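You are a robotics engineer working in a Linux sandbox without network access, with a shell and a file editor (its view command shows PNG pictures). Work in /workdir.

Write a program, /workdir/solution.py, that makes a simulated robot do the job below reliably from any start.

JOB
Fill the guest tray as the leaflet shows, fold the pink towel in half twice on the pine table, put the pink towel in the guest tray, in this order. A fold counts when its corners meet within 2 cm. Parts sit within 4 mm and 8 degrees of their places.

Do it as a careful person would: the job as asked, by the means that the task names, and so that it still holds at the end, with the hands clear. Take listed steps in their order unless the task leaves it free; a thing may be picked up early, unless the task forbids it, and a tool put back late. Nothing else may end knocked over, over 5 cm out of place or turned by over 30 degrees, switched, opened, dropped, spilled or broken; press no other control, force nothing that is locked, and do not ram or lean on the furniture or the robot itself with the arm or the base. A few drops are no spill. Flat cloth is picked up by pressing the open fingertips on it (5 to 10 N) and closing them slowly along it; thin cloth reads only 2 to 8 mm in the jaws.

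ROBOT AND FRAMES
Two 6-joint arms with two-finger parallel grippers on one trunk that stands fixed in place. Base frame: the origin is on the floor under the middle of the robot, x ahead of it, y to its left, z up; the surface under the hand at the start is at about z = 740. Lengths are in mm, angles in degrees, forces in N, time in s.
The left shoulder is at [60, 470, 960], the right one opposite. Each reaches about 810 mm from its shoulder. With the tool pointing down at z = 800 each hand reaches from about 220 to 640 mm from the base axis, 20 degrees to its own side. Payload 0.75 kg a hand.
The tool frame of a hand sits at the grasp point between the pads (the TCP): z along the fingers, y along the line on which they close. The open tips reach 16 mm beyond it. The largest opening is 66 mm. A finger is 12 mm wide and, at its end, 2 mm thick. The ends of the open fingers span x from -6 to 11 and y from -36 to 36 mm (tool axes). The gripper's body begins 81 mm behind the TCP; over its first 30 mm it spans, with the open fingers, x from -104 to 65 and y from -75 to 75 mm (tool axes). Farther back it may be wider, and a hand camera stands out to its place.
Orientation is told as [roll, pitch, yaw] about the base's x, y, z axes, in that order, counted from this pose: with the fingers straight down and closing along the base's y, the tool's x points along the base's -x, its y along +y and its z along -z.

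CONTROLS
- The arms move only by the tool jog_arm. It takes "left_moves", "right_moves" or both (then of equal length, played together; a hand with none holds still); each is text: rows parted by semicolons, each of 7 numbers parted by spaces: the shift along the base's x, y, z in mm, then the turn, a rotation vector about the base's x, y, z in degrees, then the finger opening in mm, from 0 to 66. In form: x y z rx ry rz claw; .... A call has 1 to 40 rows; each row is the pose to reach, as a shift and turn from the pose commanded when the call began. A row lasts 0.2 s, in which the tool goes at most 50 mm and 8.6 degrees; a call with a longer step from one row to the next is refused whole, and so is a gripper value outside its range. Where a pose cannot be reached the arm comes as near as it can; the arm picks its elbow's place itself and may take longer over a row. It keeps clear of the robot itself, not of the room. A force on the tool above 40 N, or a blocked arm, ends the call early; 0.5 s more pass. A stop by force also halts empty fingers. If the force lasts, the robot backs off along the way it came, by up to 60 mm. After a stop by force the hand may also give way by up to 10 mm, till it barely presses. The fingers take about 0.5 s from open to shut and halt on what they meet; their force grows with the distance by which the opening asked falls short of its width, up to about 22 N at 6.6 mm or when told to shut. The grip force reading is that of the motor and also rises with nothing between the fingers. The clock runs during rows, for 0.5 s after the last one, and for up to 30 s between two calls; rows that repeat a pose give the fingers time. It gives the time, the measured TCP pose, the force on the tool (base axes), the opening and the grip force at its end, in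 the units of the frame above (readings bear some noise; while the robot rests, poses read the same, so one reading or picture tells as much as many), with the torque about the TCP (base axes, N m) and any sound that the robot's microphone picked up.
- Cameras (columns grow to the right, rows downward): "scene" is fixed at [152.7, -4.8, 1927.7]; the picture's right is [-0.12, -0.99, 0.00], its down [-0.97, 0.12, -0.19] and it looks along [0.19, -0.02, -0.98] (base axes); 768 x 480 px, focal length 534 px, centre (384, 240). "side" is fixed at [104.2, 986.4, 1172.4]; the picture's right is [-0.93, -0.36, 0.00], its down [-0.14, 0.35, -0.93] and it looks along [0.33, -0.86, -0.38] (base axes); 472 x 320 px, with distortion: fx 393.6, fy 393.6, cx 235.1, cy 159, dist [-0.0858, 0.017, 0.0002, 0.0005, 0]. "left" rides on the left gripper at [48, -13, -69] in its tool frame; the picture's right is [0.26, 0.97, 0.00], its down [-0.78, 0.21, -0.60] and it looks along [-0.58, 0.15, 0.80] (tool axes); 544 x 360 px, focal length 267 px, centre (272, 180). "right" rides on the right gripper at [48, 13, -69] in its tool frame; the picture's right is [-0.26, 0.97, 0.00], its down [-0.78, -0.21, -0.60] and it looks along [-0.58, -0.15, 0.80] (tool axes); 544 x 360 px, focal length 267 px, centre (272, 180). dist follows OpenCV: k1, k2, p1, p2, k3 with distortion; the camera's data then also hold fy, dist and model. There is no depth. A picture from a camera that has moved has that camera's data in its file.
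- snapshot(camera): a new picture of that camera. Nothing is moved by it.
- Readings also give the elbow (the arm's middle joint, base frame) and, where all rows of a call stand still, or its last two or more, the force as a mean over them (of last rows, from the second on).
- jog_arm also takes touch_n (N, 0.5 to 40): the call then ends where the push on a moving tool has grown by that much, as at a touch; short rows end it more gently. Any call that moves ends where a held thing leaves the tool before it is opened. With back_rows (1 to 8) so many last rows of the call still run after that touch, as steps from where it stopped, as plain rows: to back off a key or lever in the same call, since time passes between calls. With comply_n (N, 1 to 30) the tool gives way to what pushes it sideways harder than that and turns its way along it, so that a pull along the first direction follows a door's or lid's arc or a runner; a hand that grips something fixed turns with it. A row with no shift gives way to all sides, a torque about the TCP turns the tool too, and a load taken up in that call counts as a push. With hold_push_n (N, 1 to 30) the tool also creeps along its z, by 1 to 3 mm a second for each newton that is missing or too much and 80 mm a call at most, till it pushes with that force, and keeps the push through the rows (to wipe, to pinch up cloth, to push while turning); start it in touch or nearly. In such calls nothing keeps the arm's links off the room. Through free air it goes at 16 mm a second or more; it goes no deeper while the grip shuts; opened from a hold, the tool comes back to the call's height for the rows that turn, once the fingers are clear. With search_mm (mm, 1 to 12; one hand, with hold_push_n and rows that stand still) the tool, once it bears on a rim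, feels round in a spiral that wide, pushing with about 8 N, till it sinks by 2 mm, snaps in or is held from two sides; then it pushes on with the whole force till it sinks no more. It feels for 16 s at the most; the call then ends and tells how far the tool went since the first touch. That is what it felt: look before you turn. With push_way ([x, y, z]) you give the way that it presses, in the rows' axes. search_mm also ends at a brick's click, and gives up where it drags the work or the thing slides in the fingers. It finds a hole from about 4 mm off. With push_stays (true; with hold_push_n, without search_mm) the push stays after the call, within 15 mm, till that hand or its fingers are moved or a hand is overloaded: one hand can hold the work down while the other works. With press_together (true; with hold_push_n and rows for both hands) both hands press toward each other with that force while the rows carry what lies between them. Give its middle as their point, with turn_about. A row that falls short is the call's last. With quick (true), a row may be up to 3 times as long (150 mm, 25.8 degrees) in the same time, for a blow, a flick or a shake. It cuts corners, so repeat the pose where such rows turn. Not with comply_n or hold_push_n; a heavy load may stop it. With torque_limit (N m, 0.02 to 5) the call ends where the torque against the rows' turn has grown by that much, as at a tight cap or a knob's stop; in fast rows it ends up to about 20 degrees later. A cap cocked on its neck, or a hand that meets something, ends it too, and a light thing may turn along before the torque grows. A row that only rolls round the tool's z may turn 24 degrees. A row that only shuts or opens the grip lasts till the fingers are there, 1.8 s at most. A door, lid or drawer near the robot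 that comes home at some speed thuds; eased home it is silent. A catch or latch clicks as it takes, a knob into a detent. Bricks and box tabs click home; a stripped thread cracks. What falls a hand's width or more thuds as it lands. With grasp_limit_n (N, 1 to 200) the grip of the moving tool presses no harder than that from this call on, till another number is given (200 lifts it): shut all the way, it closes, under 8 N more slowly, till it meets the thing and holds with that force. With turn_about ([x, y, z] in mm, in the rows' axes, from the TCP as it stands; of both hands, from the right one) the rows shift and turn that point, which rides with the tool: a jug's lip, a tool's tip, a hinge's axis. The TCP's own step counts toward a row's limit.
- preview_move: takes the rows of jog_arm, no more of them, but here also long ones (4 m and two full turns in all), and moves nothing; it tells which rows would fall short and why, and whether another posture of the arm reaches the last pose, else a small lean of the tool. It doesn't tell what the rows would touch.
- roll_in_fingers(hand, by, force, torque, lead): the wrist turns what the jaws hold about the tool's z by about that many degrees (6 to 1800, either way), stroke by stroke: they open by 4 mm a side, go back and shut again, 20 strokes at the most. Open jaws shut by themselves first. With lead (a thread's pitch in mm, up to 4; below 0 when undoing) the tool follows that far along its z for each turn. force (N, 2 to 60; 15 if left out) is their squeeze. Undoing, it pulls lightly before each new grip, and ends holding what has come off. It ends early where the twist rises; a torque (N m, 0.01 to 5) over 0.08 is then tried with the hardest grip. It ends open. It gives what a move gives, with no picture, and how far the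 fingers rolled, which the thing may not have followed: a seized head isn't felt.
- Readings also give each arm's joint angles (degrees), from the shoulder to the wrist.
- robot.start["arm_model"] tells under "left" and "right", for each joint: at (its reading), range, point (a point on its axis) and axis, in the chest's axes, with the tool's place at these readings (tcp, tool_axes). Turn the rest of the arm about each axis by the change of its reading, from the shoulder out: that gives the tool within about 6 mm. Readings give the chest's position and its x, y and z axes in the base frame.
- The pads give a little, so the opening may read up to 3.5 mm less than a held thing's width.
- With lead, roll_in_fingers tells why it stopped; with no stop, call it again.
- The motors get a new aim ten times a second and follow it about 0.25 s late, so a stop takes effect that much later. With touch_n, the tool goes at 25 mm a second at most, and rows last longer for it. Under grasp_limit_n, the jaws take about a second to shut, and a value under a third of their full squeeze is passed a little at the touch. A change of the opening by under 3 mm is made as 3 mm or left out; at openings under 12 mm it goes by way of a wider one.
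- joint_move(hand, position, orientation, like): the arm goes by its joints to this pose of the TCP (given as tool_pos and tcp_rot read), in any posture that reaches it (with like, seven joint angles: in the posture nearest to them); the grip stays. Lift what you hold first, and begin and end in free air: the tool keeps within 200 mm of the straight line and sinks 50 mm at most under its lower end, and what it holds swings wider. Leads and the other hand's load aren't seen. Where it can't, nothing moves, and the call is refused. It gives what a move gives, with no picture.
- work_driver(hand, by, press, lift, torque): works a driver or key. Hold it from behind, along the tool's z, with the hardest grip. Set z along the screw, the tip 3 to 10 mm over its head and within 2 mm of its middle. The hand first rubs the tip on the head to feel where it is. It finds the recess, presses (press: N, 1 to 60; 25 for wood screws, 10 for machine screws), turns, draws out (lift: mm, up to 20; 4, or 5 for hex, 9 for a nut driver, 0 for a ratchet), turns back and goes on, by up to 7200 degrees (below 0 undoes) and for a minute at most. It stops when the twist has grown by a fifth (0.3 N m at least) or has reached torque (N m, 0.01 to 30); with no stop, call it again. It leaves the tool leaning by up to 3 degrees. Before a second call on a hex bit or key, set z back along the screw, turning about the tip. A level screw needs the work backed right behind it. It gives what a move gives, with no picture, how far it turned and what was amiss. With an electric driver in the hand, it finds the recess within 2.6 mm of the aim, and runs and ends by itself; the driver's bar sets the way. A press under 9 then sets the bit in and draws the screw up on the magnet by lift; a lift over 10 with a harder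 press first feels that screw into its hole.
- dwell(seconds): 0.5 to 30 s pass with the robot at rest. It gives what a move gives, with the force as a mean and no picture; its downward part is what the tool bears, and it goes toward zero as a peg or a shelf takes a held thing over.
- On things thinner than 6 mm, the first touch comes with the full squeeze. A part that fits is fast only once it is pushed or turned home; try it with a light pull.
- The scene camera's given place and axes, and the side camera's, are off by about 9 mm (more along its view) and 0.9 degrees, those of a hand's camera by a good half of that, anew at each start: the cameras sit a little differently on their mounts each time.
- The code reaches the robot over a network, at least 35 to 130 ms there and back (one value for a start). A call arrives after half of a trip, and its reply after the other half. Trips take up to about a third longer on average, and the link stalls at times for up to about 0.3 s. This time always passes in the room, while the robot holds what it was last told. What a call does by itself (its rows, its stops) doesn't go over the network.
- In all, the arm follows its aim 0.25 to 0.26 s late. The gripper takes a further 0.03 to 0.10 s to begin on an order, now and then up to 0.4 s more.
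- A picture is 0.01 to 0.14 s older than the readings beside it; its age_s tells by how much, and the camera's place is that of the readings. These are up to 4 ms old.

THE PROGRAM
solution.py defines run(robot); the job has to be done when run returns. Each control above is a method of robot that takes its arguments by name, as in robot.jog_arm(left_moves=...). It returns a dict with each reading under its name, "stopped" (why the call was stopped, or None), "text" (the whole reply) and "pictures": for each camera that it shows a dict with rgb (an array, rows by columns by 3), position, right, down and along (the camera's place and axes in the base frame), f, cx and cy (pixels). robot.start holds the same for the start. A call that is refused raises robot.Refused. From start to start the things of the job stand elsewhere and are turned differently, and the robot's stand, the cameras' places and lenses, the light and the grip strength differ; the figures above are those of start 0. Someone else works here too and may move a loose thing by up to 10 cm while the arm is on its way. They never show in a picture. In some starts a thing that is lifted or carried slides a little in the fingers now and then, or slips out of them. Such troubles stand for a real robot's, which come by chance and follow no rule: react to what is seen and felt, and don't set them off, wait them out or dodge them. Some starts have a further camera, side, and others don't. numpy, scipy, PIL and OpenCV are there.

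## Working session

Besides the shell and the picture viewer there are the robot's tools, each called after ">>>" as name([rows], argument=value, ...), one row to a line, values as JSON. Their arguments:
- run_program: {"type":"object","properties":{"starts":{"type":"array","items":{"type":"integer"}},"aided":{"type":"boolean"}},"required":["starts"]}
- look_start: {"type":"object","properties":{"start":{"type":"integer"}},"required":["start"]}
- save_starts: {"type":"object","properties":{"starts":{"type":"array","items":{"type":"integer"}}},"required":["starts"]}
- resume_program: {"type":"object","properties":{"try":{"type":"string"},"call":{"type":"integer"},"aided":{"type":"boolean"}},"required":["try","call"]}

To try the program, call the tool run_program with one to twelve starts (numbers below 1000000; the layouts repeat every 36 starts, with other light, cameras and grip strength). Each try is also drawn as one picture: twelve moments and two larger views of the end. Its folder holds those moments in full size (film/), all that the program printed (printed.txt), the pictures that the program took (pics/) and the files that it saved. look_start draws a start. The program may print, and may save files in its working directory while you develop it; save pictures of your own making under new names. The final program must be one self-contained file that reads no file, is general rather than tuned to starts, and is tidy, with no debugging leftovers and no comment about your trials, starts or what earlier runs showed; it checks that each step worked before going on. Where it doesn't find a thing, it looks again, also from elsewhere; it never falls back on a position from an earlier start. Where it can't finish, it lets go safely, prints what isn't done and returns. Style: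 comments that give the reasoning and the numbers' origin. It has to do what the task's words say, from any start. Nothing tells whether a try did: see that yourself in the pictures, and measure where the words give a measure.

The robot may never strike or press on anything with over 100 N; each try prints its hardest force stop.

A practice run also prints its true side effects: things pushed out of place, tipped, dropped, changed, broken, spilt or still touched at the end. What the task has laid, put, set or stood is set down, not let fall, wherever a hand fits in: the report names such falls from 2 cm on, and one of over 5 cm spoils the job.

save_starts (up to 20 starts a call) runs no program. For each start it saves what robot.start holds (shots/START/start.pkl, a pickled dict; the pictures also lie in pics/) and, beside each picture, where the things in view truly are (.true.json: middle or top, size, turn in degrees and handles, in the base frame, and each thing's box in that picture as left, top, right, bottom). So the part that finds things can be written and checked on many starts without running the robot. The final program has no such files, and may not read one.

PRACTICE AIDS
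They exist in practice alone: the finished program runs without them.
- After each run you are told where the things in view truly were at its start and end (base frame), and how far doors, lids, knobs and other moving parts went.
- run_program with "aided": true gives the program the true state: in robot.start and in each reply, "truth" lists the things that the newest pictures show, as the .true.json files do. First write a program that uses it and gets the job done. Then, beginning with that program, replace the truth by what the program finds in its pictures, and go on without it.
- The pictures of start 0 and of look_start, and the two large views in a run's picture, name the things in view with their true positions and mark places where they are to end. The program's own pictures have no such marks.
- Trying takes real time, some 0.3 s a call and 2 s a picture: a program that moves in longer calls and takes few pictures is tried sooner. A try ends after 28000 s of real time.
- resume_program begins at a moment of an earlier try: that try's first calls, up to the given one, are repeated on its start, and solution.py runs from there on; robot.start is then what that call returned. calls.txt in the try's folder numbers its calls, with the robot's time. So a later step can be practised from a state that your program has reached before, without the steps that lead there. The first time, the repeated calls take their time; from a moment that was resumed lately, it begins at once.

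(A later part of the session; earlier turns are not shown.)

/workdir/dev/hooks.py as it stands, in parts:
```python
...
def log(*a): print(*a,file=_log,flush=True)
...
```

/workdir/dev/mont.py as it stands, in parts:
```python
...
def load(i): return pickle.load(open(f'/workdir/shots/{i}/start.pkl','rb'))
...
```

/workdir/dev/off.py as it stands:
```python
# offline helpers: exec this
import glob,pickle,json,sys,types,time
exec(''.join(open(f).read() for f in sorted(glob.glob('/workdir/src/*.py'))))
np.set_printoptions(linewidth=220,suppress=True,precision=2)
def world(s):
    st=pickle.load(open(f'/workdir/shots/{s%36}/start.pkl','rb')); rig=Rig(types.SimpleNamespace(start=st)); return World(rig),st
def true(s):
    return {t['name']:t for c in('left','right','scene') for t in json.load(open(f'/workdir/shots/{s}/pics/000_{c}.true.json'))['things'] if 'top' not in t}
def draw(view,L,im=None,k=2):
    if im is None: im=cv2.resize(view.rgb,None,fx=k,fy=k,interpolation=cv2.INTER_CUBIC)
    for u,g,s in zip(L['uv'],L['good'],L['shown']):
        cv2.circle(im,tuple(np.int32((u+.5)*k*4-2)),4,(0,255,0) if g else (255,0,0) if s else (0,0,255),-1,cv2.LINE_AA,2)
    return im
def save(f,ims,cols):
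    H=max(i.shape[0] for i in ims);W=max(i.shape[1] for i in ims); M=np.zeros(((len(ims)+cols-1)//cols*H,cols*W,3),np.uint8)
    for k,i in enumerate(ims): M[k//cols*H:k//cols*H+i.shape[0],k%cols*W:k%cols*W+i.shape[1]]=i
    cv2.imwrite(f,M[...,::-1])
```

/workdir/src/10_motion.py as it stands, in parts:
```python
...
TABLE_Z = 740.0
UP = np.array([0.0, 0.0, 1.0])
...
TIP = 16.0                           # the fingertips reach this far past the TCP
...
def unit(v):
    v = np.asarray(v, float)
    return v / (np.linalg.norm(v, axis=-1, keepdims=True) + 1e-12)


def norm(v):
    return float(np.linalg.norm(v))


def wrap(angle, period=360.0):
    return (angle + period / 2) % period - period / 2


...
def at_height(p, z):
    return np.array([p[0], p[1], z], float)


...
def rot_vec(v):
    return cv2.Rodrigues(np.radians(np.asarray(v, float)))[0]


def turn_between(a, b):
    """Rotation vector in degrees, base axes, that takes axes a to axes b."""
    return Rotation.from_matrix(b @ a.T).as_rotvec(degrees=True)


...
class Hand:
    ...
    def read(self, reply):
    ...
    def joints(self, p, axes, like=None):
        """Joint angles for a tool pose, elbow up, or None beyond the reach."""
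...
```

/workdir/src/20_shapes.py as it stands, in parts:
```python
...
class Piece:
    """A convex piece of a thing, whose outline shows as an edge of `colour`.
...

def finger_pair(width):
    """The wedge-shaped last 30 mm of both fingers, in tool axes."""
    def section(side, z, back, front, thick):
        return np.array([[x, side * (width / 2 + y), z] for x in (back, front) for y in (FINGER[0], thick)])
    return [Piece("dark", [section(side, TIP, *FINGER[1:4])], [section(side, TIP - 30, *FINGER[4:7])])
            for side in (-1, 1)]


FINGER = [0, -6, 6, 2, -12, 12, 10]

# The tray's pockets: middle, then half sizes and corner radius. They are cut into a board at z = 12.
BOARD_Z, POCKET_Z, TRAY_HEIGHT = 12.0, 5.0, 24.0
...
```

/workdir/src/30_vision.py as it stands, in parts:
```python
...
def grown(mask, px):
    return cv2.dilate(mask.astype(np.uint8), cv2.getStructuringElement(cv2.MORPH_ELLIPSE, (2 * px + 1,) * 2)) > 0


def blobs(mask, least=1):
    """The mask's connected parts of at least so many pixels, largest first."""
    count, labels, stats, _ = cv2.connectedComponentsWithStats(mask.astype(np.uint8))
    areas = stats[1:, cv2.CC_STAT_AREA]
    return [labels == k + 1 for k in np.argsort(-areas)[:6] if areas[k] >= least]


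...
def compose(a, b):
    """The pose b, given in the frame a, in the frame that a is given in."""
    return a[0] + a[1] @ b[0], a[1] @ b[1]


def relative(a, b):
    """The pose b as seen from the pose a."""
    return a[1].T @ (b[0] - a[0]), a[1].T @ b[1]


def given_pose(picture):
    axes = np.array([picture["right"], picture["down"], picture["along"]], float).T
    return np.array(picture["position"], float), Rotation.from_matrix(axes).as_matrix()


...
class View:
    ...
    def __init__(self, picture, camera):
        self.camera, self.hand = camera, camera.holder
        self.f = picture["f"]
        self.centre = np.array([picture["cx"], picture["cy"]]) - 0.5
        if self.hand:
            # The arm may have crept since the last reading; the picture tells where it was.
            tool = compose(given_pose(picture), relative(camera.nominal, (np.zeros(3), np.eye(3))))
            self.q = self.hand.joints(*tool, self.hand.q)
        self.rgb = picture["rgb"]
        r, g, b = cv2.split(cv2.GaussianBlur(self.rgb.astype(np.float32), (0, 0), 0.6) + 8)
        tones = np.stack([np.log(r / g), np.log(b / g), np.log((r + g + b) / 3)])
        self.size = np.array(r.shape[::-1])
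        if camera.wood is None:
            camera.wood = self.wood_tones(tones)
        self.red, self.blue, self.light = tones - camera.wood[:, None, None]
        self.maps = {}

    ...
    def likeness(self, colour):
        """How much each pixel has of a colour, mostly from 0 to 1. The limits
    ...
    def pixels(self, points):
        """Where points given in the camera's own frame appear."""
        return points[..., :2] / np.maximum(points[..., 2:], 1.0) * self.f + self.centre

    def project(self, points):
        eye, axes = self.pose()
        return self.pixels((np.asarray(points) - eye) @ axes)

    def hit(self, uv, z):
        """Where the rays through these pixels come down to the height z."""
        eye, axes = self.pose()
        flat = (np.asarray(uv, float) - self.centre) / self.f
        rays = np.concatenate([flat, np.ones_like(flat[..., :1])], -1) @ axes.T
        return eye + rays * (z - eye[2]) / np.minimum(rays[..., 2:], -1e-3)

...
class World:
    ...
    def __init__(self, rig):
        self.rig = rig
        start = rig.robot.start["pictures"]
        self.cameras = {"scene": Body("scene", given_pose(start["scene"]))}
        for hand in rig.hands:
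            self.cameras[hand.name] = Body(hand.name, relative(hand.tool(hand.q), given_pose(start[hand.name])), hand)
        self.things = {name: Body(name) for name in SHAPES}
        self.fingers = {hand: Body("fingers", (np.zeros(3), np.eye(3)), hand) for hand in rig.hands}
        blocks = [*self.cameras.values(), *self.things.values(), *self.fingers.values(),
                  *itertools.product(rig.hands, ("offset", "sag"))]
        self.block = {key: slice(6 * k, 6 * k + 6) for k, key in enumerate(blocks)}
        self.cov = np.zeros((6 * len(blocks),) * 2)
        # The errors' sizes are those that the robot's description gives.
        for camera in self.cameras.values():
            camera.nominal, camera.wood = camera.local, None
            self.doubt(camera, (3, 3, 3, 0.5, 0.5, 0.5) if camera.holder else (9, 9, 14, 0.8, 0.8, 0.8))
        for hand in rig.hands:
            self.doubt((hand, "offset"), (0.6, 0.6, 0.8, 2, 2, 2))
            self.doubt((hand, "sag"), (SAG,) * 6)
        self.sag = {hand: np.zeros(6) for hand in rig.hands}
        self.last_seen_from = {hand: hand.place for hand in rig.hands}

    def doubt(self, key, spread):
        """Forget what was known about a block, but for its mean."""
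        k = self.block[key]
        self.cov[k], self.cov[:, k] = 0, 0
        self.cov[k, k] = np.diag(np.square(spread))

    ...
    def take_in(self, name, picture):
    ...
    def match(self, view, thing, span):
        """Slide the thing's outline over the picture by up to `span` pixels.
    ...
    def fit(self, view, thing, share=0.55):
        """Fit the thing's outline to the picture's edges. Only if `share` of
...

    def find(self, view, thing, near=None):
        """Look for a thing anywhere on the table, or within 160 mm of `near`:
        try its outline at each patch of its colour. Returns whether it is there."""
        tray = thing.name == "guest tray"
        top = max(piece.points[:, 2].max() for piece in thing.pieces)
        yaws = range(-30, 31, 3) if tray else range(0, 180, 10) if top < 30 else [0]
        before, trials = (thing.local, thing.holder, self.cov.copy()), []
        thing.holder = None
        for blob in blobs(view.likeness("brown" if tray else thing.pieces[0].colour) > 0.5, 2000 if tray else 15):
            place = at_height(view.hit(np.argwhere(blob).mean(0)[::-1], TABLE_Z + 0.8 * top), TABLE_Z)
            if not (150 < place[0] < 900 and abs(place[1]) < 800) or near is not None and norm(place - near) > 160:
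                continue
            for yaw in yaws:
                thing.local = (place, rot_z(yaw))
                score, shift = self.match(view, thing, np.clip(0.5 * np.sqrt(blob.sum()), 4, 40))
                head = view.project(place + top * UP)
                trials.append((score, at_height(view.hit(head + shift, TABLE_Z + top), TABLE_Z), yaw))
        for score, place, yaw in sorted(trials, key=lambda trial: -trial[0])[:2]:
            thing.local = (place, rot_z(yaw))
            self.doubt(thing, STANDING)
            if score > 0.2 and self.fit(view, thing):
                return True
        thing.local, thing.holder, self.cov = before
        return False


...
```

```bash
cd /workdir && python3 - <<'E'
import re
p='src/30_vision.py'; s=open(p).read()
s=s.replace('''        if self.hand:
            # The arm may have crept since the last reading; the picture tells where it was.
            tool = compose(given_pose(picture), relative(camera.nominal, (np.zeros(3), np.eye(3))))
            self.q = self.hand.joints(*tool, self.hand.q)
''','''        self.q = self.hand and self.hand.q
''')
s=s.replace('''            camera.nominal, camera.wood = camera.local, None
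            self.doubt(camera, (3, 3, 3, 0.5, 0.5, 0.5) if camera.holder else (9, 9, 14, 0.8, 0.8, 0.8))''','''            camera.wood = None
            self.doubt(camera, (6, 4, 7, 0.5, 0.5, 0.5) if camera.holder else (9, 9, 16, 0.8, 0.8, 0.8))''')
s=s.replace('''    def find(self, view, thing, near=None):''','''    def find_fingers(self, view):
        """The first fit of the fingers, which tells where their camera sits.
        It may be 20 mm off along its view, which makes them a quarter larger."""
        camera, fingers = view.camera, self.fingers[view.hand]
        p, axes = camera.local
        trials = []
        for depth in range(-20, 21, 4):
            camera.local = (p + depth * axes[:, 2], axes)
            trials.append((self.match(view, fingers, 48)[0], depth))
        camera.local = (p + max(trials)[1] * axes[:, 2], axes)
        if self.fit(view, fingers):
            return True
        camera.local = (p, axes)
        return False

    def find(self, view, thing, near=None):''')
open(p,'w').write(s)
E
cat > dev/t7.py <<'E'
exec(open('dev/off.py').read())
def sdist(uv,pts):
    h=uv[cv2.convexHull(uv.astype(np.float32),returnPoints=False)[:,0]]; n=unit(np.roll(h,-1,0)-h)[:,::-1]*[1,-1]
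    return ((pts[:,None]-h)*n).sum(2).max(1)
for it in range(3):
    S=[]; ims=[]
    for s in (0,6,9,22,31,33):
        W,st=world(s); D=pickle.load(open(f'runs/009_start{s}/log.pkl','rb'))
        for c in('left','right'):
            nom=(np.array([47.8,-12.7 if c=='left' else 12.7,-69.9]),W.cameras[c].local[1]); obs=[]
            for d in [d for d in D if d['tag']=='finger' and d['cam']==c]:
                h=getattr(W.rig,c); h.q=d['q']; h.width=d['width']; v=W.take_in(c,d['pic']); t=W.fingers[h]
                if it<2: W.doubt(W.cameras[c],(6,4,7,.5,.5,.5))
                ok=W.find_fingers(v) if h.width>60 else W.fit(v,t)
                L=W.last; m=L['shown']&(np.abs(L['misfit'])<(3 if it==0 else 1)); obs.append((h.width,(L['uv']+L['offsets'][:,None]*L['normals'])[m],v))
                if it==2: print(s,c,h.width,ok,L['good'].mean().round(2),L['misfit'][L['good']].std().round(2),round(L['chi'],1),W.cameras[c].local[0]-nom[0],turn_between(nom[1],W.cameras[c].local[1]))
                if s==22: ims.append(draw(v,L,k=1))
            S.append((nom,obs,np.r_[W.cameras[c].local[0]-nom[0],0,0,0]))
    def res(x):
        FINGER[:]=x[:7]; out=[]
        for k,(nom,obs,_) in enumerate(S):
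            m=x[7+6*k:13+6*k]; p,A=nom[0]+m[:3],rot_vec(m[3:])@nom[1]
            for w,e,v in obs:
                out.append(np.min([sdist(v.pixels((pc.points-p)@A),e) for pc in finger_pair(w)],0))
            out.append(m/[6,4,7,.5,.5,.5]*2)
        out.append([(x[1]+6)*3,(x[2]-6)*3])
        return np.concatenate(out)
    r=optimize.least_squares(res,np.r_[FINGER,np.concatenate([s[2] for s in S])],loss='soft_l1',f_scale=.5,max_nfev=12); res(r.x)
    print(FINGER,np.median(np.abs(r.fun))); M=r.x[7:].reshape(-1,6); print(M.mean(0),M.std(0))
print(M)
save('view/a.png',ims,3)
E
time python3 dev/t7.py
```

```text
[np.float64(0.07693669053119948), np.float64(-7.59772134528652), np.float64(2.784011346368858), np.float64(1.5901830202705378), np.float64(-14.555784917668621), np.float64(9.334473345752306), np.float64(11.405952854125362)] 0.9424646142150495
[-8.49  0.89  4.24 -0.16  1.11 -0.1 ] [5.   2.93 4.7  0.76 0.49 0.32]
[np.float64(0.031910802345744824), np.float64(-9.814091239224734), np.float64(-0.036718559176237765), np.float64(1.6006744777442468), np.float64(-16.291281890759848), np.float64(6.005503329755921), np.float64(14.58689150714909)] 0.16103184389761793
[-8.68  1.08  2.15 -0.11  0.09 -0.08] [5.62 2.8  5.52 0.32 0.26 0.28]
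0 left 65.9 True 0.89 0.56 3.5 [-18.26   2.4   10.81] [ 0.6  -0.26  0.07]
0 left 52.1 True 0.88 0.52 0.3 [-18.3    2.3   10.79] [ 0.56 -0.23  0.06]
0 left 38.0 True 0.89 0.62 0.7 [-18.35   2.    10.85] [ 0.41 -0.22 -0.02]
0 left 23.9 True 0.74 0.52 0.4 [-18.37   1.84  10.87] [ 0.33 -0.22 -0.08]
0 left 10.1 True 0.79 0.5 0.0 [-18.36   1.87  10.88] [ 0.35 -0.23 -0.06]
0 right 65.9 True 0.92 0.43 1.9 [-11.99   0.37   5.91] [-0.4   0.01 -0.09]
0 right 52.1 True 0.91 0.46 0.4 [-12.05   0.58   5.91] [-0.31  0.06 -0.04]
0 right 38.0 True 0.87 0.56 0.8 [-12.15   0.94   5.98] [-0.15  0.09  0.07]
0 right 23.9 True 0.91 0.5 0.2 [-12.16   0.74   5.98] [-0.25  0.1   0.  ]
0 right 10.1 True 0.75 0.34 0.1 [-12.19   0.83   6.  ] [-0.2   0.12  0.03]
6 left 66.1 True 0.91 0.41 0.9 [-1.93 -4.53 -3.04] [ 0.14  0.01 -0.05]
6 left 52.1 True 0.88 0.42 0.6 [-2.03 -4.97 -2.95] [-0.02  0.03 -0.17]
6 left 38.1 True 0.86 0.54 0.5 [-2.12 -5.38 -2.88] [-0.18  0.04 -0.3 ]
6 left 24.1 True 0.81 0.43 0.1 [-2.16 -5.43 -2.85] [-0.21  0.06 -0.31]
6 left 10.1 True 0.75 0.42 0.0 [-2.19 -5.44 -2.86] [-0.21  0.07 -0.31]
6 right 66.1 True 0.91 0.4 0.7 [-4.35  0.28 -3.39] [-0.01  0.15 -0.02]
6 right 52.1 True 0.89 0.44 0.5 [-4.49  0.68 -3.33] [0.15 0.21 0.09]
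6 right 38.1 True 0.83 0.48 0.2 [-4.57  0.96 -3.28] [0.26 0.24 0.18]
6 right 24.1 True 0.91 0.43 0.3 [-4.54  0.61 -3.29] [0.11 0.24 0.07]
6 right 10.1 True 0.74 0.36 0.0 [-4.56  0.56 -3.3 ] [0.09 0.25 0.05]
9 left 65.9 True 0.9 0.33 0.4 [-1.07 -0.58  2.59] [ 0.09  0.11 -0.03]
9 left 52.0 True 0.89 0.4 0.2 [-1.14 -0.84  2.62] [-0.01  0.14 -0.13]
9 left 38.1 True 0.86 0.54 0.1 [-1.19 -0.97  2.62] [-0.05  0.18 -0.18]
9 left 24.0 True 0.91 0.48 0.7 [-1.15 -0.5   2.57] [ 0.15  0.18 -0.02]
9 left 9.9 True 0.72 0.46 0.3 [-1.15 -0.31  2.5 ] [0.23 0.2  0.05]
9 right 65.9 True 0.9 0.36 4.3 [-13.13  -1.5   -1.98] [-0.15 -0.13 -0.44]
9 right 52.0 True 0.89 0.32 0.1 [-13.19  -1.31  -1.95] [-0.07 -0.1  -0.39]
9 right 38.1 True 0.87 0.44 0.2 [-13.23  -1.05  -1.92] [ 0.05 -0.09 -0.32]
9 right 24.0 True 0.8 0.53 0.0 [-13.25  -1.02  -1.9 ] [ 0.06 -0.08 -0.3 ]
9 right 9.9 True 0.77 0.48 0.4 [-13.25  -1.29  -1.95] [-0.08 -0.07 -0.36]
22 left 65.9 True 0.94 0.54 2.2 [-16.06   3.12  11.1 ] [ 0.36 -0.11  0.2 ]
22 left 52.0 True 0.9 0.55 0.5 [-16.09   2.93  11.16] [ 0.27 -0.11  0.17]
22 left 38.1 True 0.88 0.63 0.8 [-16.13   2.56  11.22] [ 0.08 -0.1   0.07]
22 left 24.0 True 0.79 0.57 0.4 [-16.14   2.35  11.25] [-0.02 -0.11 -0.  ]
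22 left 9.9 True 0.76 0.37 0.0 [-16.16   2.32  11.25] [-0.03 -0.1  -0.01]
22 right 65.9 True 0.91 0.35 1.1 [-5.51  0.16 -1.53] [-0.07  0.28 -0.14]
22 right 52.0 True 0.89 0.42 0.4 [-5.71  0.45 -1.57] [ 0.04  0.41 -0.06]
22 right 38.1 True 0.87 0.54 0.2 [-5.8   0.7  -1.59] [0.15 0.47 0.02]
22 right 24.0 True 0.93 0.42 0.3 [-5.81  0.41 -1.63] [ 0.02  0.49 -0.07]
22 right 9.9 True 0.75 0.45 0.1 [-5.84  0.29 -1.68] [-0.03  0.52 -0.1 ]
31 left 66.1 True 0.94 0.46 3.6 [-7.03  5.49  0.69] [-0.43  0.11  0.42]
31 left 52.0 True 0.89 0.51 0.2 [-7.07  5.19  0.77] [-0.56  0.11  0.34]
31 left 38.3 True 0.82 0.52 0.1 [-7.09  5.16  0.8 ] [-0.58  0.11  0.32]
31 left 24.5 True 0.76 0.46 0.1 [-7.08  5.3   0.78] [-0.51  0.1   0.35]
31 left 10.4 True 0.86 0.48 1.5 [-7.04  5.91  0.73] [-0.24  0.09  0.56]
31 right 66.1 True 0.9 0.4 3.5 [-5.96  5.56 -3.39] [-0.32 -0.21 -0.23]
31 right 52.0 True 0.88 0.37 0.7 [-6.03  5.89 -3.23] [-0.19 -0.22 -0.14]
31 right 38.2 True 0.86 0.43 0.5 [-6.11  6.27 -3.14] [-0.04 -0.21 -0.02]
31 right 24.1 True 0.84 0.45 0.1 [-6.17  6.38 -3.08] [ 0.01 -0.19  0.01]
31 right 10.1 True 0.76 0.43 0.0 [-6.18  6.32 -3.11] [-0.02 -0.18 -0.  ]
33 left 66.0 True 0.94 0.54 2.2 [-14.46   2.92   9.96] [ 0.4   0.28 -0.09]
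33 left 52.0 True 0.91 0.53 0.6 [-14.62   2.72   9.97] [ 0.31  0.4  -0.14]
33 left 38.1 True 0.88 0.6 0.7 [-14.7    2.36   9.99] [ 0.14  0.45 -0.24]
33 left 24.0 True 0.67 0.54 0.1 [-14.76   2.24  10.01] [ 0.07  0.49 -0.28]
33 left 10.0 True 0.55 0.49 0.1 [-14.82   2.2    9.98] [ 0.06  0.53 -0.29]
33 right 66.0 True 0.91 0.35 0.6 [-2.77  1.54 -2.92] [-0.19  0.03 -0.04]
33 right 52.0 True 0.88 0.39 0.1 [-2.88  1.7  -2.89] [-0.14  0.08  0.01]
33 right 38.1 True 0.86 0.49 0.1 [-2.94  1.81 -2.88] [-0.1   0.11  0.06]
33 right 24.0 True 0.9 0.49 1.1 [-2.89  1.2  -2.94] [-0.36  0.11 -0.13]
33 right 10.0 True 0.75 0.44 0.2 [-2.88  0.98 -2.99] [-0.45  0.13 -0.2 ]
[np.float64(0.0931256621288886), np.float64(-7.091642065681727), np.float64(2.6427423705138295), np.float64(1.58405436125572), np.float64(-13.46567975120766), np.float64(8.657245576606739), np.float64(14.668801431007111)] 0.13670076866229142
[-5.84  1.18  1.69 -0.05  0.09 -0.06] [5.7  3.   5.63 0.23 0.25 0.25]
[[-15.48   1.91  10.47   0.4   -0.27  -0.03]
 [ -9.36   0.98   5.6   -0.16   0.12   0.06]
 [  0.72  -5.57  -3.33  -0.21   0.05  -0.35]
 [ -1.67   0.62  -3.77   0.08   0.24   0.06]
 [  1.78  -0.34   2.1    0.25   0.16   0.04]
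 [-10.39  -1.42  -2.42  -0.17  -0.08  -0.42]
 [-13.3    2.21  10.86  -0.07  -0.13  -0.01]
 [ -3.02   0.31  -2.14  -0.05   0.55  -0.11]
 [ -4.12   5.97   0.29  -0.21   0.06   0.59]
 [ -3.27   6.31  -3.53  -0.06  -0.22  -0.03]
 [-11.97   2.3    9.54   0.13   0.53  -0.24]
 [  0.05   0.86  -3.43  -0.54   0.09  -0.25]]
real	0m54.319s
user	0m57.898s
sys	0m0.772s
```

View /workdir/view/a.png

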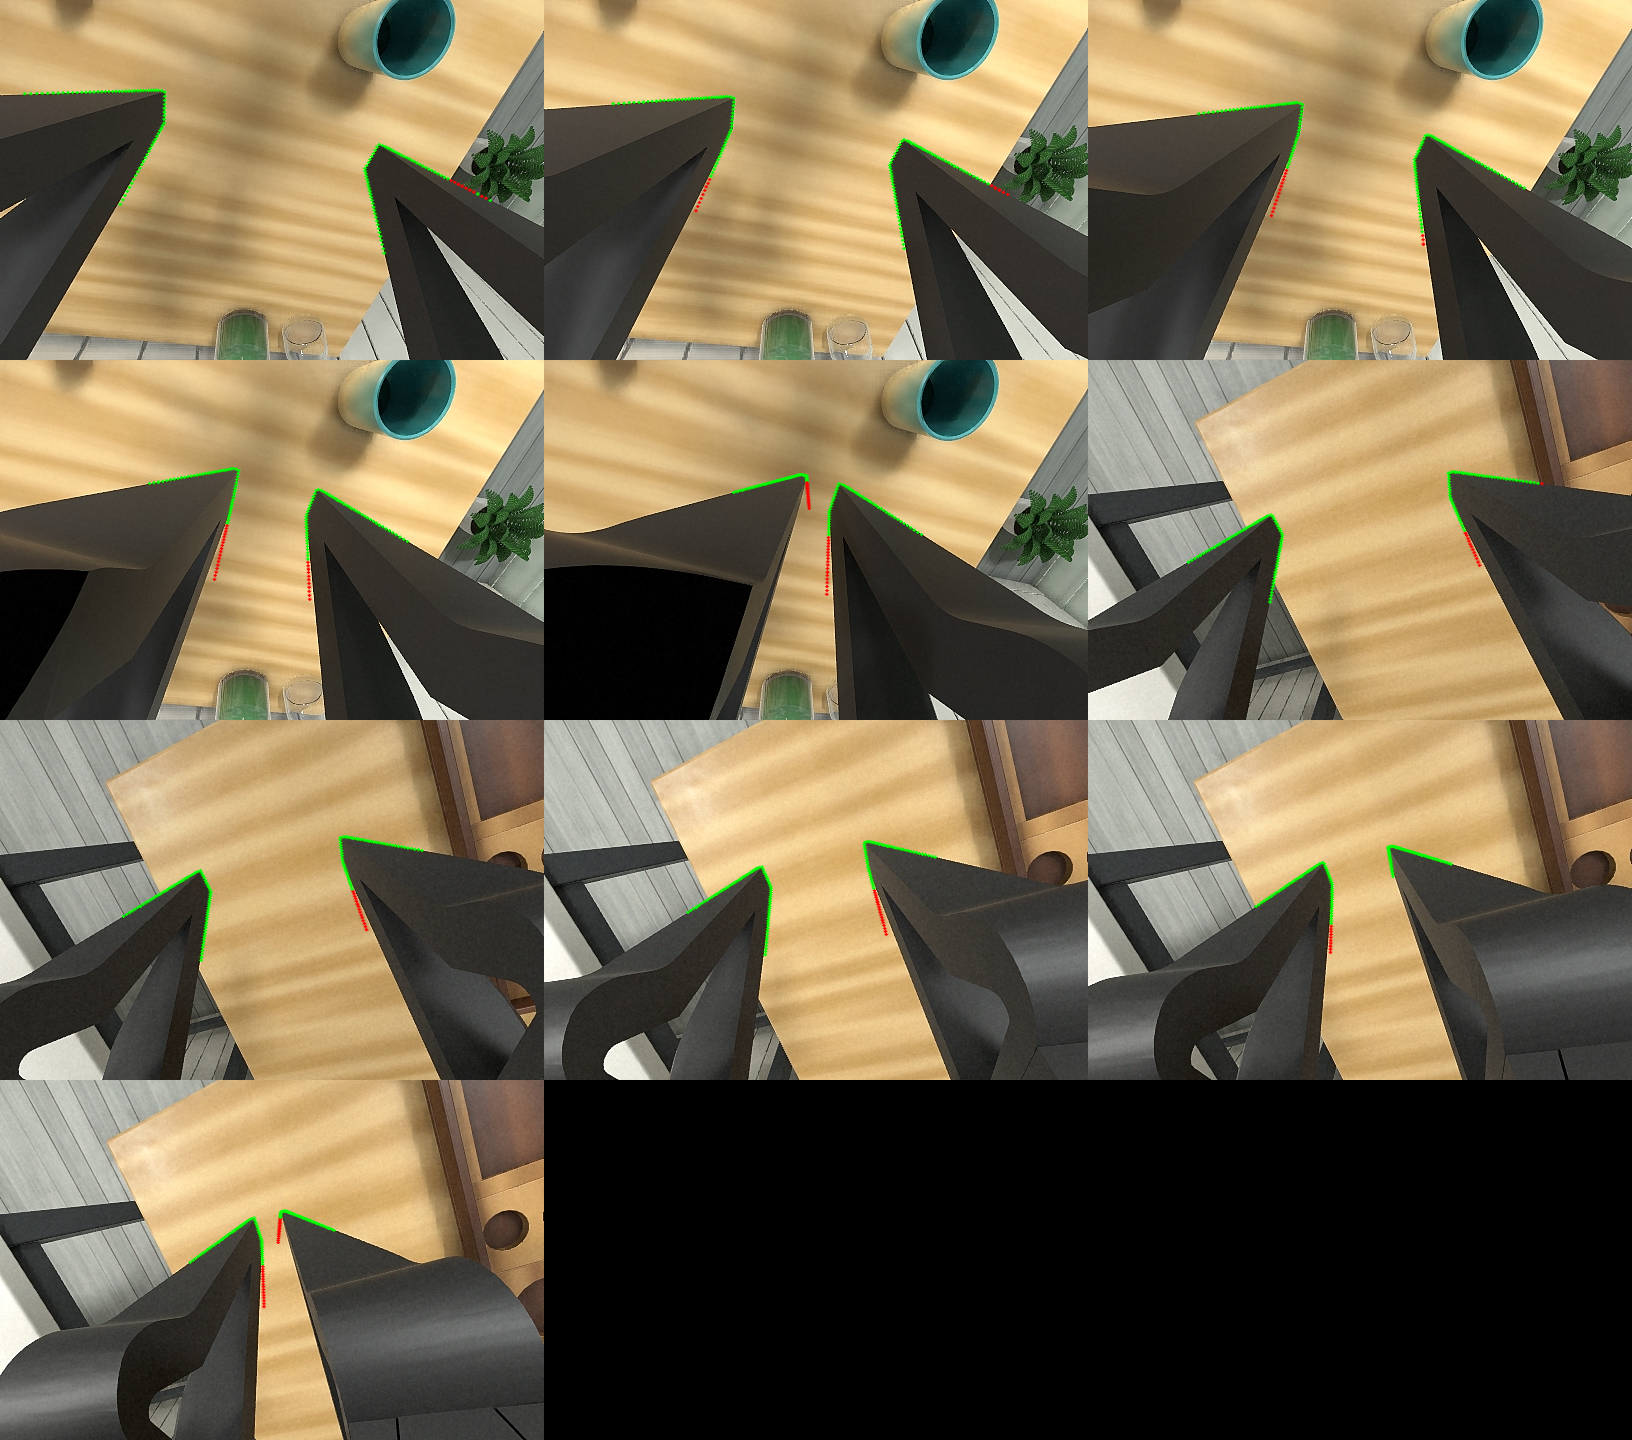

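```bash
cd /workdir && python3 - <<'E'
p='src/20_shapes.py'; s=open(p).read()
a=s.index('def finger_pair'); b=s.index('# The tray')
s=s[:a]+'''def finger_pair(width):
    """The wedge-shaped last 30 mm of both fingers, in tool axes."""
    def section(side, z, back, front, inner, outer):
        return np.array([[x, side * (width / 2 + y), z] for x in (back, front) for y in (inner, outer)])
    return [Piece("dark", [section(side, TIP, *FINGER[:4])], [section(side, TIP - 30, *FINGER[4:8])])
            for side in (-1, 1)]


FINGER = [-2.4, 7.4, 0, 1.6, -8.8, 13.5, 1.5, 11]

'''+s[b:]
open(p,'w').write(s)
p='dev/t7.py'; s=open(p).read()
s=s.replace('x[:7]','x[:8]').replace('x[7+6*k:13+6*k]','x[8+6*k:14+6*k]').replace('r.x[7:]','r.x[8:]').replace('[(x[1]+6)*3,(x[2]-6)*3]','[(x[0]+x[1]-5)*30]').replace('max_nfev=12','max_nfev=20').replace('print(FINGER,','print(np.array(FINGER),')
s=s.replace("if it==2: print","if it==2 and s in(0,33): print")
open(p,'w').write(s)
E
time python3 dev/t7.py
```

```text
[ -3.01   7.01  -0.04   1.57 -13.77  12.27   2.79  14.91] 0.12366504927280253
[-3.21  1.06  1.1  -0.12  1.23 -0.09] [5.75 2.88 5.75 0.24 0.24 0.25]
[ -2.46   7.46  -0.05   1.65 -13.59  13.08   2.98  15.11] 0.11958460015288086
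[-1.72  1.06  1.73 -0.11  0.5  -0.09] [5.74 2.94 5.63 0.23 0.25 0.25]
0 left 65.9 True 0.7 0.57 3.2 [-13.35   5.29  18.73] [-0.29  0.04  0.8 ]
0 left 52.1 True 0.75 0.91 4.7 [-13.35   4.61  18.41] [-0.56  0.09  0.68]
0 left 38.0 True 0.69 1.26 7.2 [-13.33   3.58  18.09] [-1.06  0.13  0.41]
0 left 23.9 False 0.41 1.41 1.6 [-13.33   3.58  18.09] [-1.06  0.13  0.41]
0 left 10.1 False 0.34 0.9 1.5 [-13.33   3.58  18.09] [-1.06  0.13  0.41]
0 right 65.9 True 0.97 0.16 0.7 [-5.01  1.21  5.92] [-0.06  0.28  0.1 ]
0 right 52.1 True 1.0 0.17 0.4 [-5.08  1.31  5.76] [-0.01  0.37  0.13]
0 right 38.0 True 0.99 0.15 0.0 [-5.14  1.35  5.73] [0.   0.42 0.15]
0 right 23.9 True 1.0 0.15 0.0 [-5.18  1.34  5.73] [-0.    0.46  0.14]
0 right 10.1 True 1.0 0.22 0.3 [-5.17  1.18  5.7 ] [-0.07  0.47  0.08]
33 left 66.0 True 0.96 0.32 1.7 [-7.42  1.99  9.92] [-0.    0.54 -0.31]
33 left 52.0 True 0.97 0.22 0.3 [-7.6   1.84  9.82] [-0.09  0.71 -0.35]
33 left 38.1 True 1.0 0.21 0.2 [-7.68  1.78  9.72] [-0.12  0.79 -0.38]
33 left 24.0 True 0.89 0.19 0.1 [-7.73  1.78  9.67] [-0.12  0.85 -0.37]
33 left 10.0 True 0.76 0.26 0.2 [-7.75  1.9   9.63] [-0.06  0.89 -0.34]
33 right 66.0 True 1.0 0.17 0.5 [ 4.35  1.69 -3.1 ] [-0.16  0.24 -0.03]
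33 right 52.0 True 0.99 0.13 0.1 [ 4.29  1.55 -3.18] [-0.23  0.31 -0.06]
33 right 38.1 True 1.0 0.14 0.1 [ 4.29  1.47 -3.26] [-0.27  0.34 -0.08]
33 right 24.0 True 1.0 0.15 0.1 [ 4.29  1.34 -3.3 ] [-0.32  0.35 -0.11]
33 right 10.0 True 1.0 0.16 0.1 [ 4.31  1.22 -3.32] [-0.37  0.36 -0.16]
[ -2.46   7.45  -0.03   1.63 -13.39  13.26   2.95  15.  ] 0.12382285040460295
[-1.54  1.23  2.52 -0.23  0.26 -0.05] [6.1  2.99 6.98 0.37 0.24 0.26]
[[-13.37   3.43  18.86  -1.26   0.03   0.3 ]
 [ -4.89   1.16   5.74  -0.09   0.29   0.08]
 [  5.26  -5.53  -3.14  -0.2    0.17  -0.29]
 [  2.77   0.9   -3.56   0.21   0.4    0.13]
 [  6.4   -0.55   2.21   0.17   0.24  -0.01]
 [ -5.92  -1.74  -2.23  -0.32   0.09  -0.52]
 [ -8.86   1.8   10.99  -0.26   0.08  -0.12]
 [  1.51   0.54  -2.05   0.04   0.69  -0.06]
 [  0.34   5.51   0.44  -0.42   0.23   0.47]
 [  1.25   6.25  -3.38  -0.09  -0.08  -0.09]
 [ -7.56   1.87   9.62  -0.06   0.77  -0.36]
 [  4.59   1.11  -3.27  -0.43   0.2   -0.18]]
real	1m32.495s
user	1m40.723s
sys	0m0.705s
```

```bash
cd /workdir && python3 - <<'E'
p='src/20_shapes.py'; s=open(p).read()
a=s.index('def finger_pair'); b=s.index('# The tray')
s=s[:a]+'''def finger_section(side, width, back):
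    """The corners of a finger's cross-section so far back from its tip, in
    tool axes. It is a wedge; the slopes come from its outline at five openings."""
    return np.array([[x, side * (width / 2 + y), TIP - back]
                     for x in (-2.5 - 0.365 * back, 7.5 + 0.193 * back) for y in (0.1 * back, 1.6 + 0.447 * back)])


def finger_pair(width):
    return [Piece("dark", [finger_section(side, width, 0)], [finger_section(side, width, 30)]) for side in (-1, 1)]


'''+s[b:]
open(p,'w').write(s)
p='src/30_vision.py'; s=open(p).read()
a=s.index('        trials = []\n        for depth'); b=s.index('        if self.fit(view, fingers):')
s=s[:a]+'''        trials = []
        for depth in range(-21, 22, 3):
            camera.local = (p + depth * axes[:, 2], axes)
            for span in (48, 8):
                score, shift = self.match(view, fingers, span)
                # A shift in the picture is mostly one of the camera across its view.
                away = (TIP * UP - camera.local[0]) @ axes[:, 2]
                camera.local = (camera.local[0] - axes[:, :2] @ shift * away / view.f, axes)
            trials.append((score, camera.local))
        camera.local = max(trials, key=lambda trial: trial[0])[1]
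'''+s[b:]
s=s.replace("if self.fit(view, fingers):","if self.fit(view, fingers, 0.75):")
s=s.replace("(6, 4, 7, 0.5, 0.5, 0.5)","(6, 4, 7, 0.4, 0.4, 0.4)")
open(p,'w').write(s)
E
cat > dev/t8.py <<'E'
exec(open('dev/off.py').read())
M=[];ims=[]
for s in range(36):
    W,st=world(s)
    for c in('left','right'):
        nom=W.cameras[c].local; v=W.take_in(c,st['pictures'][c]); t=time.time(); ok=W.find_fingers(v); L=W.last
        if not ok or L['good'].mean()<.85: print(s,c,ok,L['good'].mean(),L['misfit'][L['good']].std(),time.time()-t); ims.append(draw(v,L,k=1))
        if ok: M.append(W.cameras[c].local[0]-nom[0])
M=np.array(M); print(len(M),M.mean(0),M.std(0),abs(M).max(0),M[::2].mean(0),M[1::2].mean(0))
if ims: save('view/a.png',ims[:12],3)
E
time python3 dev/t8.py
```

```text
11 left True 0.8214285714285714 0.1878044347368487 0.5481669902801514
13 left True 0.7785714285714286 0.23038410663856956 0.4215538501739502
16 right True 0.8285714285714286 0.21721601364987334 0.432004451751709
29 left True 0.8 0.2110955847309762 0.3478081226348877
72 [-1.92  0.5   0.61] [5.15 3.79 5.72] [12.76 11.27 17.9 ] [-1.76 -0.04  0.55] [-2.09  1.03  0.67]
real	0m35.902s
user	0m35.009s
sys	0m0.674s
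```

```bash
cd /workdir && cat > dev/t9.py <<'E'
exec(open('dev/off.py').read())
ims=[];bad=[]
for s in range(36):
    W,st=world(s); T=true(s); v=W.take_in('scene',st['pictures']['scene']); out=[]; t0=time.time()
    for n,t in W.things.items():
        ok=W.find(v,t); c=np.array(T[n]['centre']); u=v.project(c)
        if ok: out.append('%s %.2f %s'%(n[-5:],W.last['good'].sum()/W.last['shown'].sum(),np.int32(np.r_[(t.place-c)[:2],wrap(t.yaw-T[n]['yaw']-90,180) if 'soap' in n or 'tray' in n else 0])))
        else: out.append(n[-5:]+' ---')
        if not ok or norm((t.place-c)[:2])>60:
            k=4 if 'tray' not in n else 1; h=100//k; im=cv2.copyMakeBorder(v.rgb,100,100,100,100,0)[int(u[1])+100-h:int(u[1])+100+h,int(u[0])+100-h:int(u[0])+100+h]; im=cv2.resize(im,(200,200)); cv2.putText(im,'%d %s %s'%(s,n[-7:],ok),(2,12),0,.45,(255,0,0)); bad.append(im)
    print(s,round(time.time()-t0,1),' | '.join(out))
save('view/a.png',bad,8)
E
time python3 dev/t9.py
```

```text
0 1.3  tray 0.97 [-7 -4  0] |  dish --- |  soap 0.99 [ -7 -14  -1] | mbler 0.83 [ -7 -12   0] | ampoo --- | otion 1.00 [-7 -8  0]
1 1.5  tray 0.99 [ 8 16  0] |  dish --- |  soap 1.00 [ 2 12  0] | mbler 0.81 [ 3 12  0] | ampoo 0.87 [3 9 0] | otion 0.96 [ 2 13  0]
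2 1.7  tray 0.97 [2 0 0] |  dish 0.95 [-366 -810   38] |  soap 0.94 [ 7 -2  1] | mbler 0.94 [6 0 0] | ampoo 0.80 [6 0 0] | otion 1.00 [9 1 0]Traceback (most recent call last):
  File "/workdir/dev/t9.py", line 6, in <module>
    ok=W.find(v,t); c=np.array(T[n]['centre']); u=v.project(c)
                               ~^^^
KeyError: 'guest tray'

real	0m6.234s
user	0m6.132s
sys	0m0.210s
```

View /workdir/view/a.png

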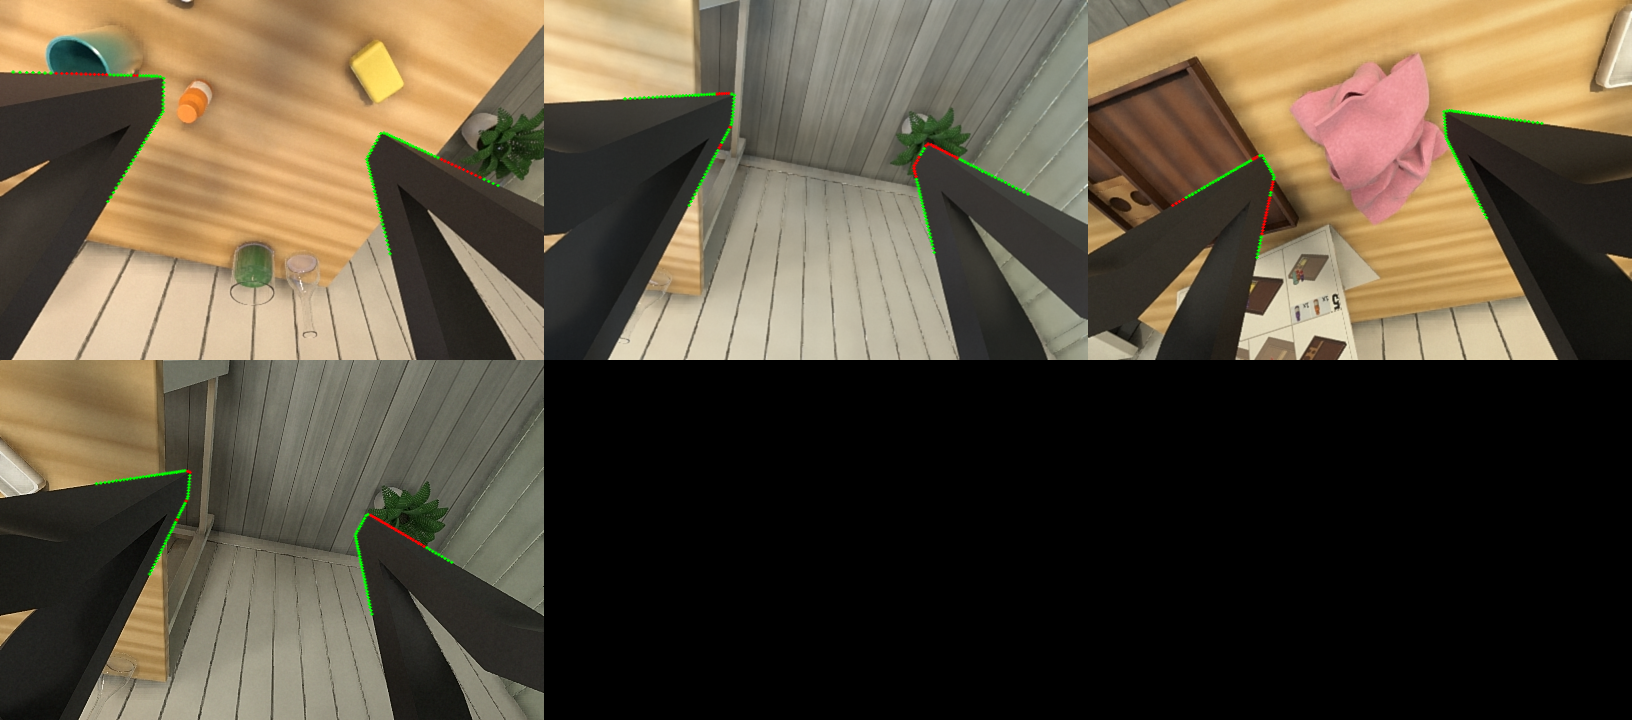

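```bash
cd /workdir && python3 - <<'E'
p='src/30_vision.py'; s=open(p).read()
s=s.replace("for k in np.argsort(-areas)[:6] if areas[k] >= least]","for k in np.argsort(-areas)[:25] if areas[k] >= least]")
a=s.index('        for blob in blobs(view.likeness("brown"'); b=s.index('            for yaw in yaws:')
s=s[:a]+'''        for blob in blobs(view.likeness("brown" if tray else thing.pieces[0].colour) > 0.5, 15):
            place = at_height(view.hit(np.argwhere(blob).mean(0)[::-1], TABLE_Z + 0.8 * top), TABLE_Z)
            if not (150 < place[0] < 900 and abs(place[1]) < 800) or near is not None and norm(place - near) > 160:
                continue
            corners = view.project(np.vstack([piece.points for piece in thing.pieces]) + place)
            size = blob.sum() / cv2.contourArea(cv2.convexHull(np.float32(corners)))
            # The leaflet and the walls have white patches too, but no wood round them.
            around = grown(blob, 7) & ~grown(blob, 3) & ~(view.likeness("robot") > 0)
            if not 0.15 < size < 2.5 or near is None and view.likeness("wood")[around].sum() < 0.5 * around.sum():
                continue
'''+s[b:]
open(p,'w').write(s)
p='dev/off.py'; s=open(p).read()
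s=s.replace('''def true(s):
    return {t['name']:t for c in('left','right','scene') for t in json.load(open(f'/workdir/shots/{s}/pics/000_{c}.true.json'))['things'] if 'top' not in t}''','''def true(s):
    A=[t for c in('left','right','scene') for t in json.load(open(f'/workdir/shots/{s%36}/pics/000_{c}.true.json'))['things']]
    T={t['name']:t for t in A if 'top' not in t}; tb=[t for t in A if t['name']=='pine table'][0]['top']
    T['guest tray']=dict(centre=np.array(tb)+[-170,-285,12],yaw=-90); return T''')
open(p,'w').write(s)
E
time python3 dev/t9.py
```

```text
0 1.6  tray 0.97 [-7 -4  0] |  dish --- |  soap 0.99 [ -7 -14  -1] | mbler 0.83 [ -7 -12   0] | ampoo --- | otion 1.00 [-7 -8  0]
1 1.3  tray 0.99 [ 8 16  0] |  dish 1.00 [ 4 23  0] |  soap 0.98 [ 2 16  0] | mbler 0.84 [ 3 15  0] | ampoo 0.91 [ 3 12  0] | otion 1.00 [ 2 16  0]
2 1.4  tray 0.97 [2 0 0] |  dish 1.00 [5 0 0] |  soap 0.94 [ 6 -3  1] | mbler 0.94 [ 5 -2  0] | ampoo 0.84 [ 4 -2  0] | otion 1.00 [ 8 -1  0]
3 1.2  tray 0.94 [-1  0  0] |  dish 1.00 [0 3 0] |  soap 0.85 [-3 10 -2] | mbler 0.70 [-2 13  0] | ampoo 0.85 [-4 16  0] | otion 1.00 [-4 14  0]
4 1.7  tray 0.92 [ 4 -5  0] |  dish 1.00 [ 8 -1  0] |  soap 1.00 [  5 -11   1] | mbler 0.74 [  3 -10   0] | ampoo 0.85 [  5 -10   0] | otion 1.00 [ 7 -7  0]
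5 1.3  tray 0.94 [ 10 -13   0] |  dish 1.00 [ 3 -9  0] |  soap 0.91 [ -1 -20   1] | mbler --- | ampoo 0.60 [  6 -38   0] | otion 1.00 [ -2 -25   0]
6 2.0  tray --- |  dish 1.00 [-11  -3  -1] |  soap 1.00 [-11  -4   1] | mbler 0.72 [-15  -5   0] | ampoo 0.68 [-13  -8   0] | otion 0.96 [-10  -1   0]
7 1.7  tray 0.95 [ -3 -10   0] |  dish 1.00 [ 0 -9  0] |  soap 1.00 [  1 -16   0] | mbler 0.80 [  0 -15   0] | ampoo 0.96 [  1 -13   0] | otion 1.00 [  1 -10   0]
8 1.2  tray 0.94 [14 -7  0] |  dish 1.00 [13 -8  0] |  soap 0.98 [ 12 -18   0] | mbler 0.66 [ 15 -15   0] | ampoo 0.96 [ 10 -15   0] | otion 1.00 [ 13 -13   0]
9 1.6  tray 1.00 [7 9 0] |  dish 1.00 [ 2 11  1] |  soap 1.00 [1 1 0] | mbler 0.78 [0 5 0] | ampoo 0.87 [2 4 0] | otion 1.00 [3 8 0]
10 1.8  tray 0.99 [14 -4  0] |  dish --- |  soap 1.00 [  3 -18   0] | mbler 0.72 [  1 -15   0] | ampoo 0.92 [  5 -11   0] | otion 1.00 [  9 -12   0]
11 1.9  tray 1.00 [2 6 0] |  dish 1.00 [-1  7  0] |  soap 0.96 [-7 -1  1] | mbler 0.82 [-6  3  0] | ampoo 0.83 [-7  3  0] | otion 1.00 [-4  2  0]
12 1.6  tray 0.96 [ 7 13  0] |  dish 1.00 [11 13  0] |  soap 0.89 [17 12  1] | mbler 0.78 [15 14  0] | ampoo 0.96 [13 15  0] | otion 1.00 [12 14  0]
13 1.2  tray --- |  dish 1.00 [-12  31   0] |  soap 1.00 [-18  30  -1] | mbler 0.66 [-28  31   0] | ampoo 0.76 [-24  27   0] | otion 0.95 [-19  30   0]
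14 1.3  tray 0.97 [ 0 -4  0] |  dish 1.00 [ 2 -6  0] |  soap 0.91 [ 2 -2  2] | mbler 0.89 [ 3 -1  0] | ampoo 1.00 [2 0 0] | otion 1.00 [5 1 0]
15 2.2  tray 0.88 [5 3 0] |  dish 0.90 [ -321 -1053    36] |  soap 1.00 [ 3 -2  0] | mbler 0.88 [ 0 -2  0] | ampoo 0.96 [0 0 0] | otion 1.00 [3 0 0]
16 0.9  tray 0.91 [-3  1  0] |  dish 1.00 [-19   8   0] |  soap 0.81 [-22   6  -1] | mbler --- | ampoo 1.00 [-18   5   0] | otion 1.00 [-16   6   0]
17 1.4  tray 0.97 [ -6 -11   0] |  dish 0.78 [  31 -163   39] |  soap 0.89 [ -7 -20  -1] | mbler 0.65 [ -2 -14   0] | ampoo 1.00 [ -5 -17   0] | otion 1.00 [ -5 -13   0]
18 1.4  tray 0.99 [ -9 -11   0] |  dish 1.00 [-3 -8  0] |  soap 0.83 [ -5 -10  -3] | mbler 0.84 [ -8 -11   0] | ampoo 0.83 [-7 -8  0] | otion 1.00 [-2 -4  0]
19 1.3  tray 0.91 [ 2 18  0] |  dish 1.00 [ 5 25  0] |  soap 1.00 [ -8  41 -89] | mbler 0.94 [-2 23  0] | ampoo 1.00 [ 0 26  0] | otion 1.00 [ 4 24  0]
20 2.5  tray 0.98 [-6  4  0] |  dish 1.00 [-5  6  0] |  soap 0.99 [-7  5  0] | mbler 0.76 [-7  5  0] | ampoo 0.87 [-5  6  0] | otion 1.00 [-2  8  0]
21 1.8  tray 0.94 [23 -7  0] |  dish 1.00 [24 -7  0] |  soap 0.81 [ 22 -14   0] | mbler 0.75 [ 20 -14   0] | ampoo 0.83 [ 17 -16   0] | otion 1.00 [ 19 -11   0]
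22 1.7  tray 0.91 [10  5  0] |  dish 1.00 [5 6 0] |  soap 0.81 [6 0 0] | mbler 0.79 [3 3 0] | ampoo 0.85 [7 5 0] | otion 1.00 [5 5 0]
23 1.6  tray 1.00 [ 2 -7  0] |  dish 1.00 [ 3 -3  0] |  soap 0.93 [ 1 -8  0] | mbler 0.96 [ 0 -8  0] | ampoo 0.67 [ 0 -8  0] | otion 1.00 [ 3 -5  0]
24 1.1  tray 0.84 [-14  -1   1] |  dish 1.00 [-19   2   0] |  soap 0.64 [-24   2  -2] | mbler 0.89 [-24   4   0] | ampoo 1.00 [-19   4   0] | otion 1.00 [-16   6   0]
25 1.4  tray 0.98 [-10  -1   0] |  dish 1.00 [-4  2  0] |  soap 0.87 [-6 -6 -4] | mbler 0.81 [-4  0  0] | ampoo 0.83 [-9 -3  0] | otion 1.00 [-8  0  0]
26 1.9  tray 1.00 [5 0 0] |  dish --- |  soap 0.84 [ 4 -1  0] | mbler 0.97 [4 0 0] | ampoo 0.88 [3 0 0] | otion 1.00 [6 1 0]
27 1.6  tray 0.94 [ 1 -2  0] |  dish 1.00 [-2  0  0] |  soap 0.83 [-4 -1  0] | mbler 0.81 [-2 -3  0] | ampoo 0.88 [-2 -3  0] | otion 1.00 [-4 -1  0]
28 1.4  tray 0.99 [0 8 0] |  dish 1.00 [ 1 10  0] |  soap 0.73 [ 1  6 -3] | mbler 0.84 [-2  6  0] | ampoo 0.91 [-3  8  0] | otion 1.00 [1 9 0]
29 0.9  tray 0.97 [12 -5  0] |  dish 1.00 [11 -2  0] |  soap 0.94 [ 6 -8 -2] | mbler 0.81 [ 4 -6  0] | ampoo 0.83 [ 1 -4  0] | otion 1.00 [ 7 -6  0]
30 1.9  tray 0.92 [-3 18  0] |  dish 1.00 [-5 21  0] |  soap 0.96 [-3 21 -1] | mbler 0.90 [-4 22  0] | ampoo 0.89 [-4 21  0] | otion 1.00 [-2 29  0]
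31 1.2  tray 0.92 [ -1 -23   0] |  dish 1.00 [ -4 -23   0] |  soap 1.00 [ -4 -22  -2] | mbler 0.72 [ -2 -21   0] | ampoo 1.00 [ -4 -19   0] | otion 0.76 [ -5 -17   0]
32 1.8  tray 0.96 [-1 15  0] |  dish 1.00 [ -300 -1054   -46] |  soap 0.98 [ 5 10  0] | mbler 0.81 [6 9 0] | ampoo 0.92 [ 7 13  0] | otion 1.00 [ 9 15  0]
33 1.1  tray 0.92 [ 8 -6  0] |  dish 1.00 [ 3 -1  0] |  soap 0.76 [ 2 -9  0] | mbler 0.71 [  2 -12   0] | ampoo 0.89 [ 0 -9  0] | otion 1.00 [ 0 -6  0]
34 1.7  tray 0.85 [ -3 -30   0] |  dish 1.00 [ -4 -29   0] |  soap 0.82 [ -4 -35   0] | mbler 0.73 [ -5 -29   0] | ampoo 0.88 [ -3 -29   0] | otion 1.00 [ -1 -25   0]
35 1.7  tray 0.98 [  0 -11   0] |  dish 1.00 [ 5 -7  0] |  soap 0.93 [  3 -14  -2] | mbler 0.73 [  1 -14   0] | ampoo 1.00 [  4 -14   0] | otion 0.96 [ 4 -9  0]
real	0m58.806s
user	0m57.800s
sys	0m0.921s
```

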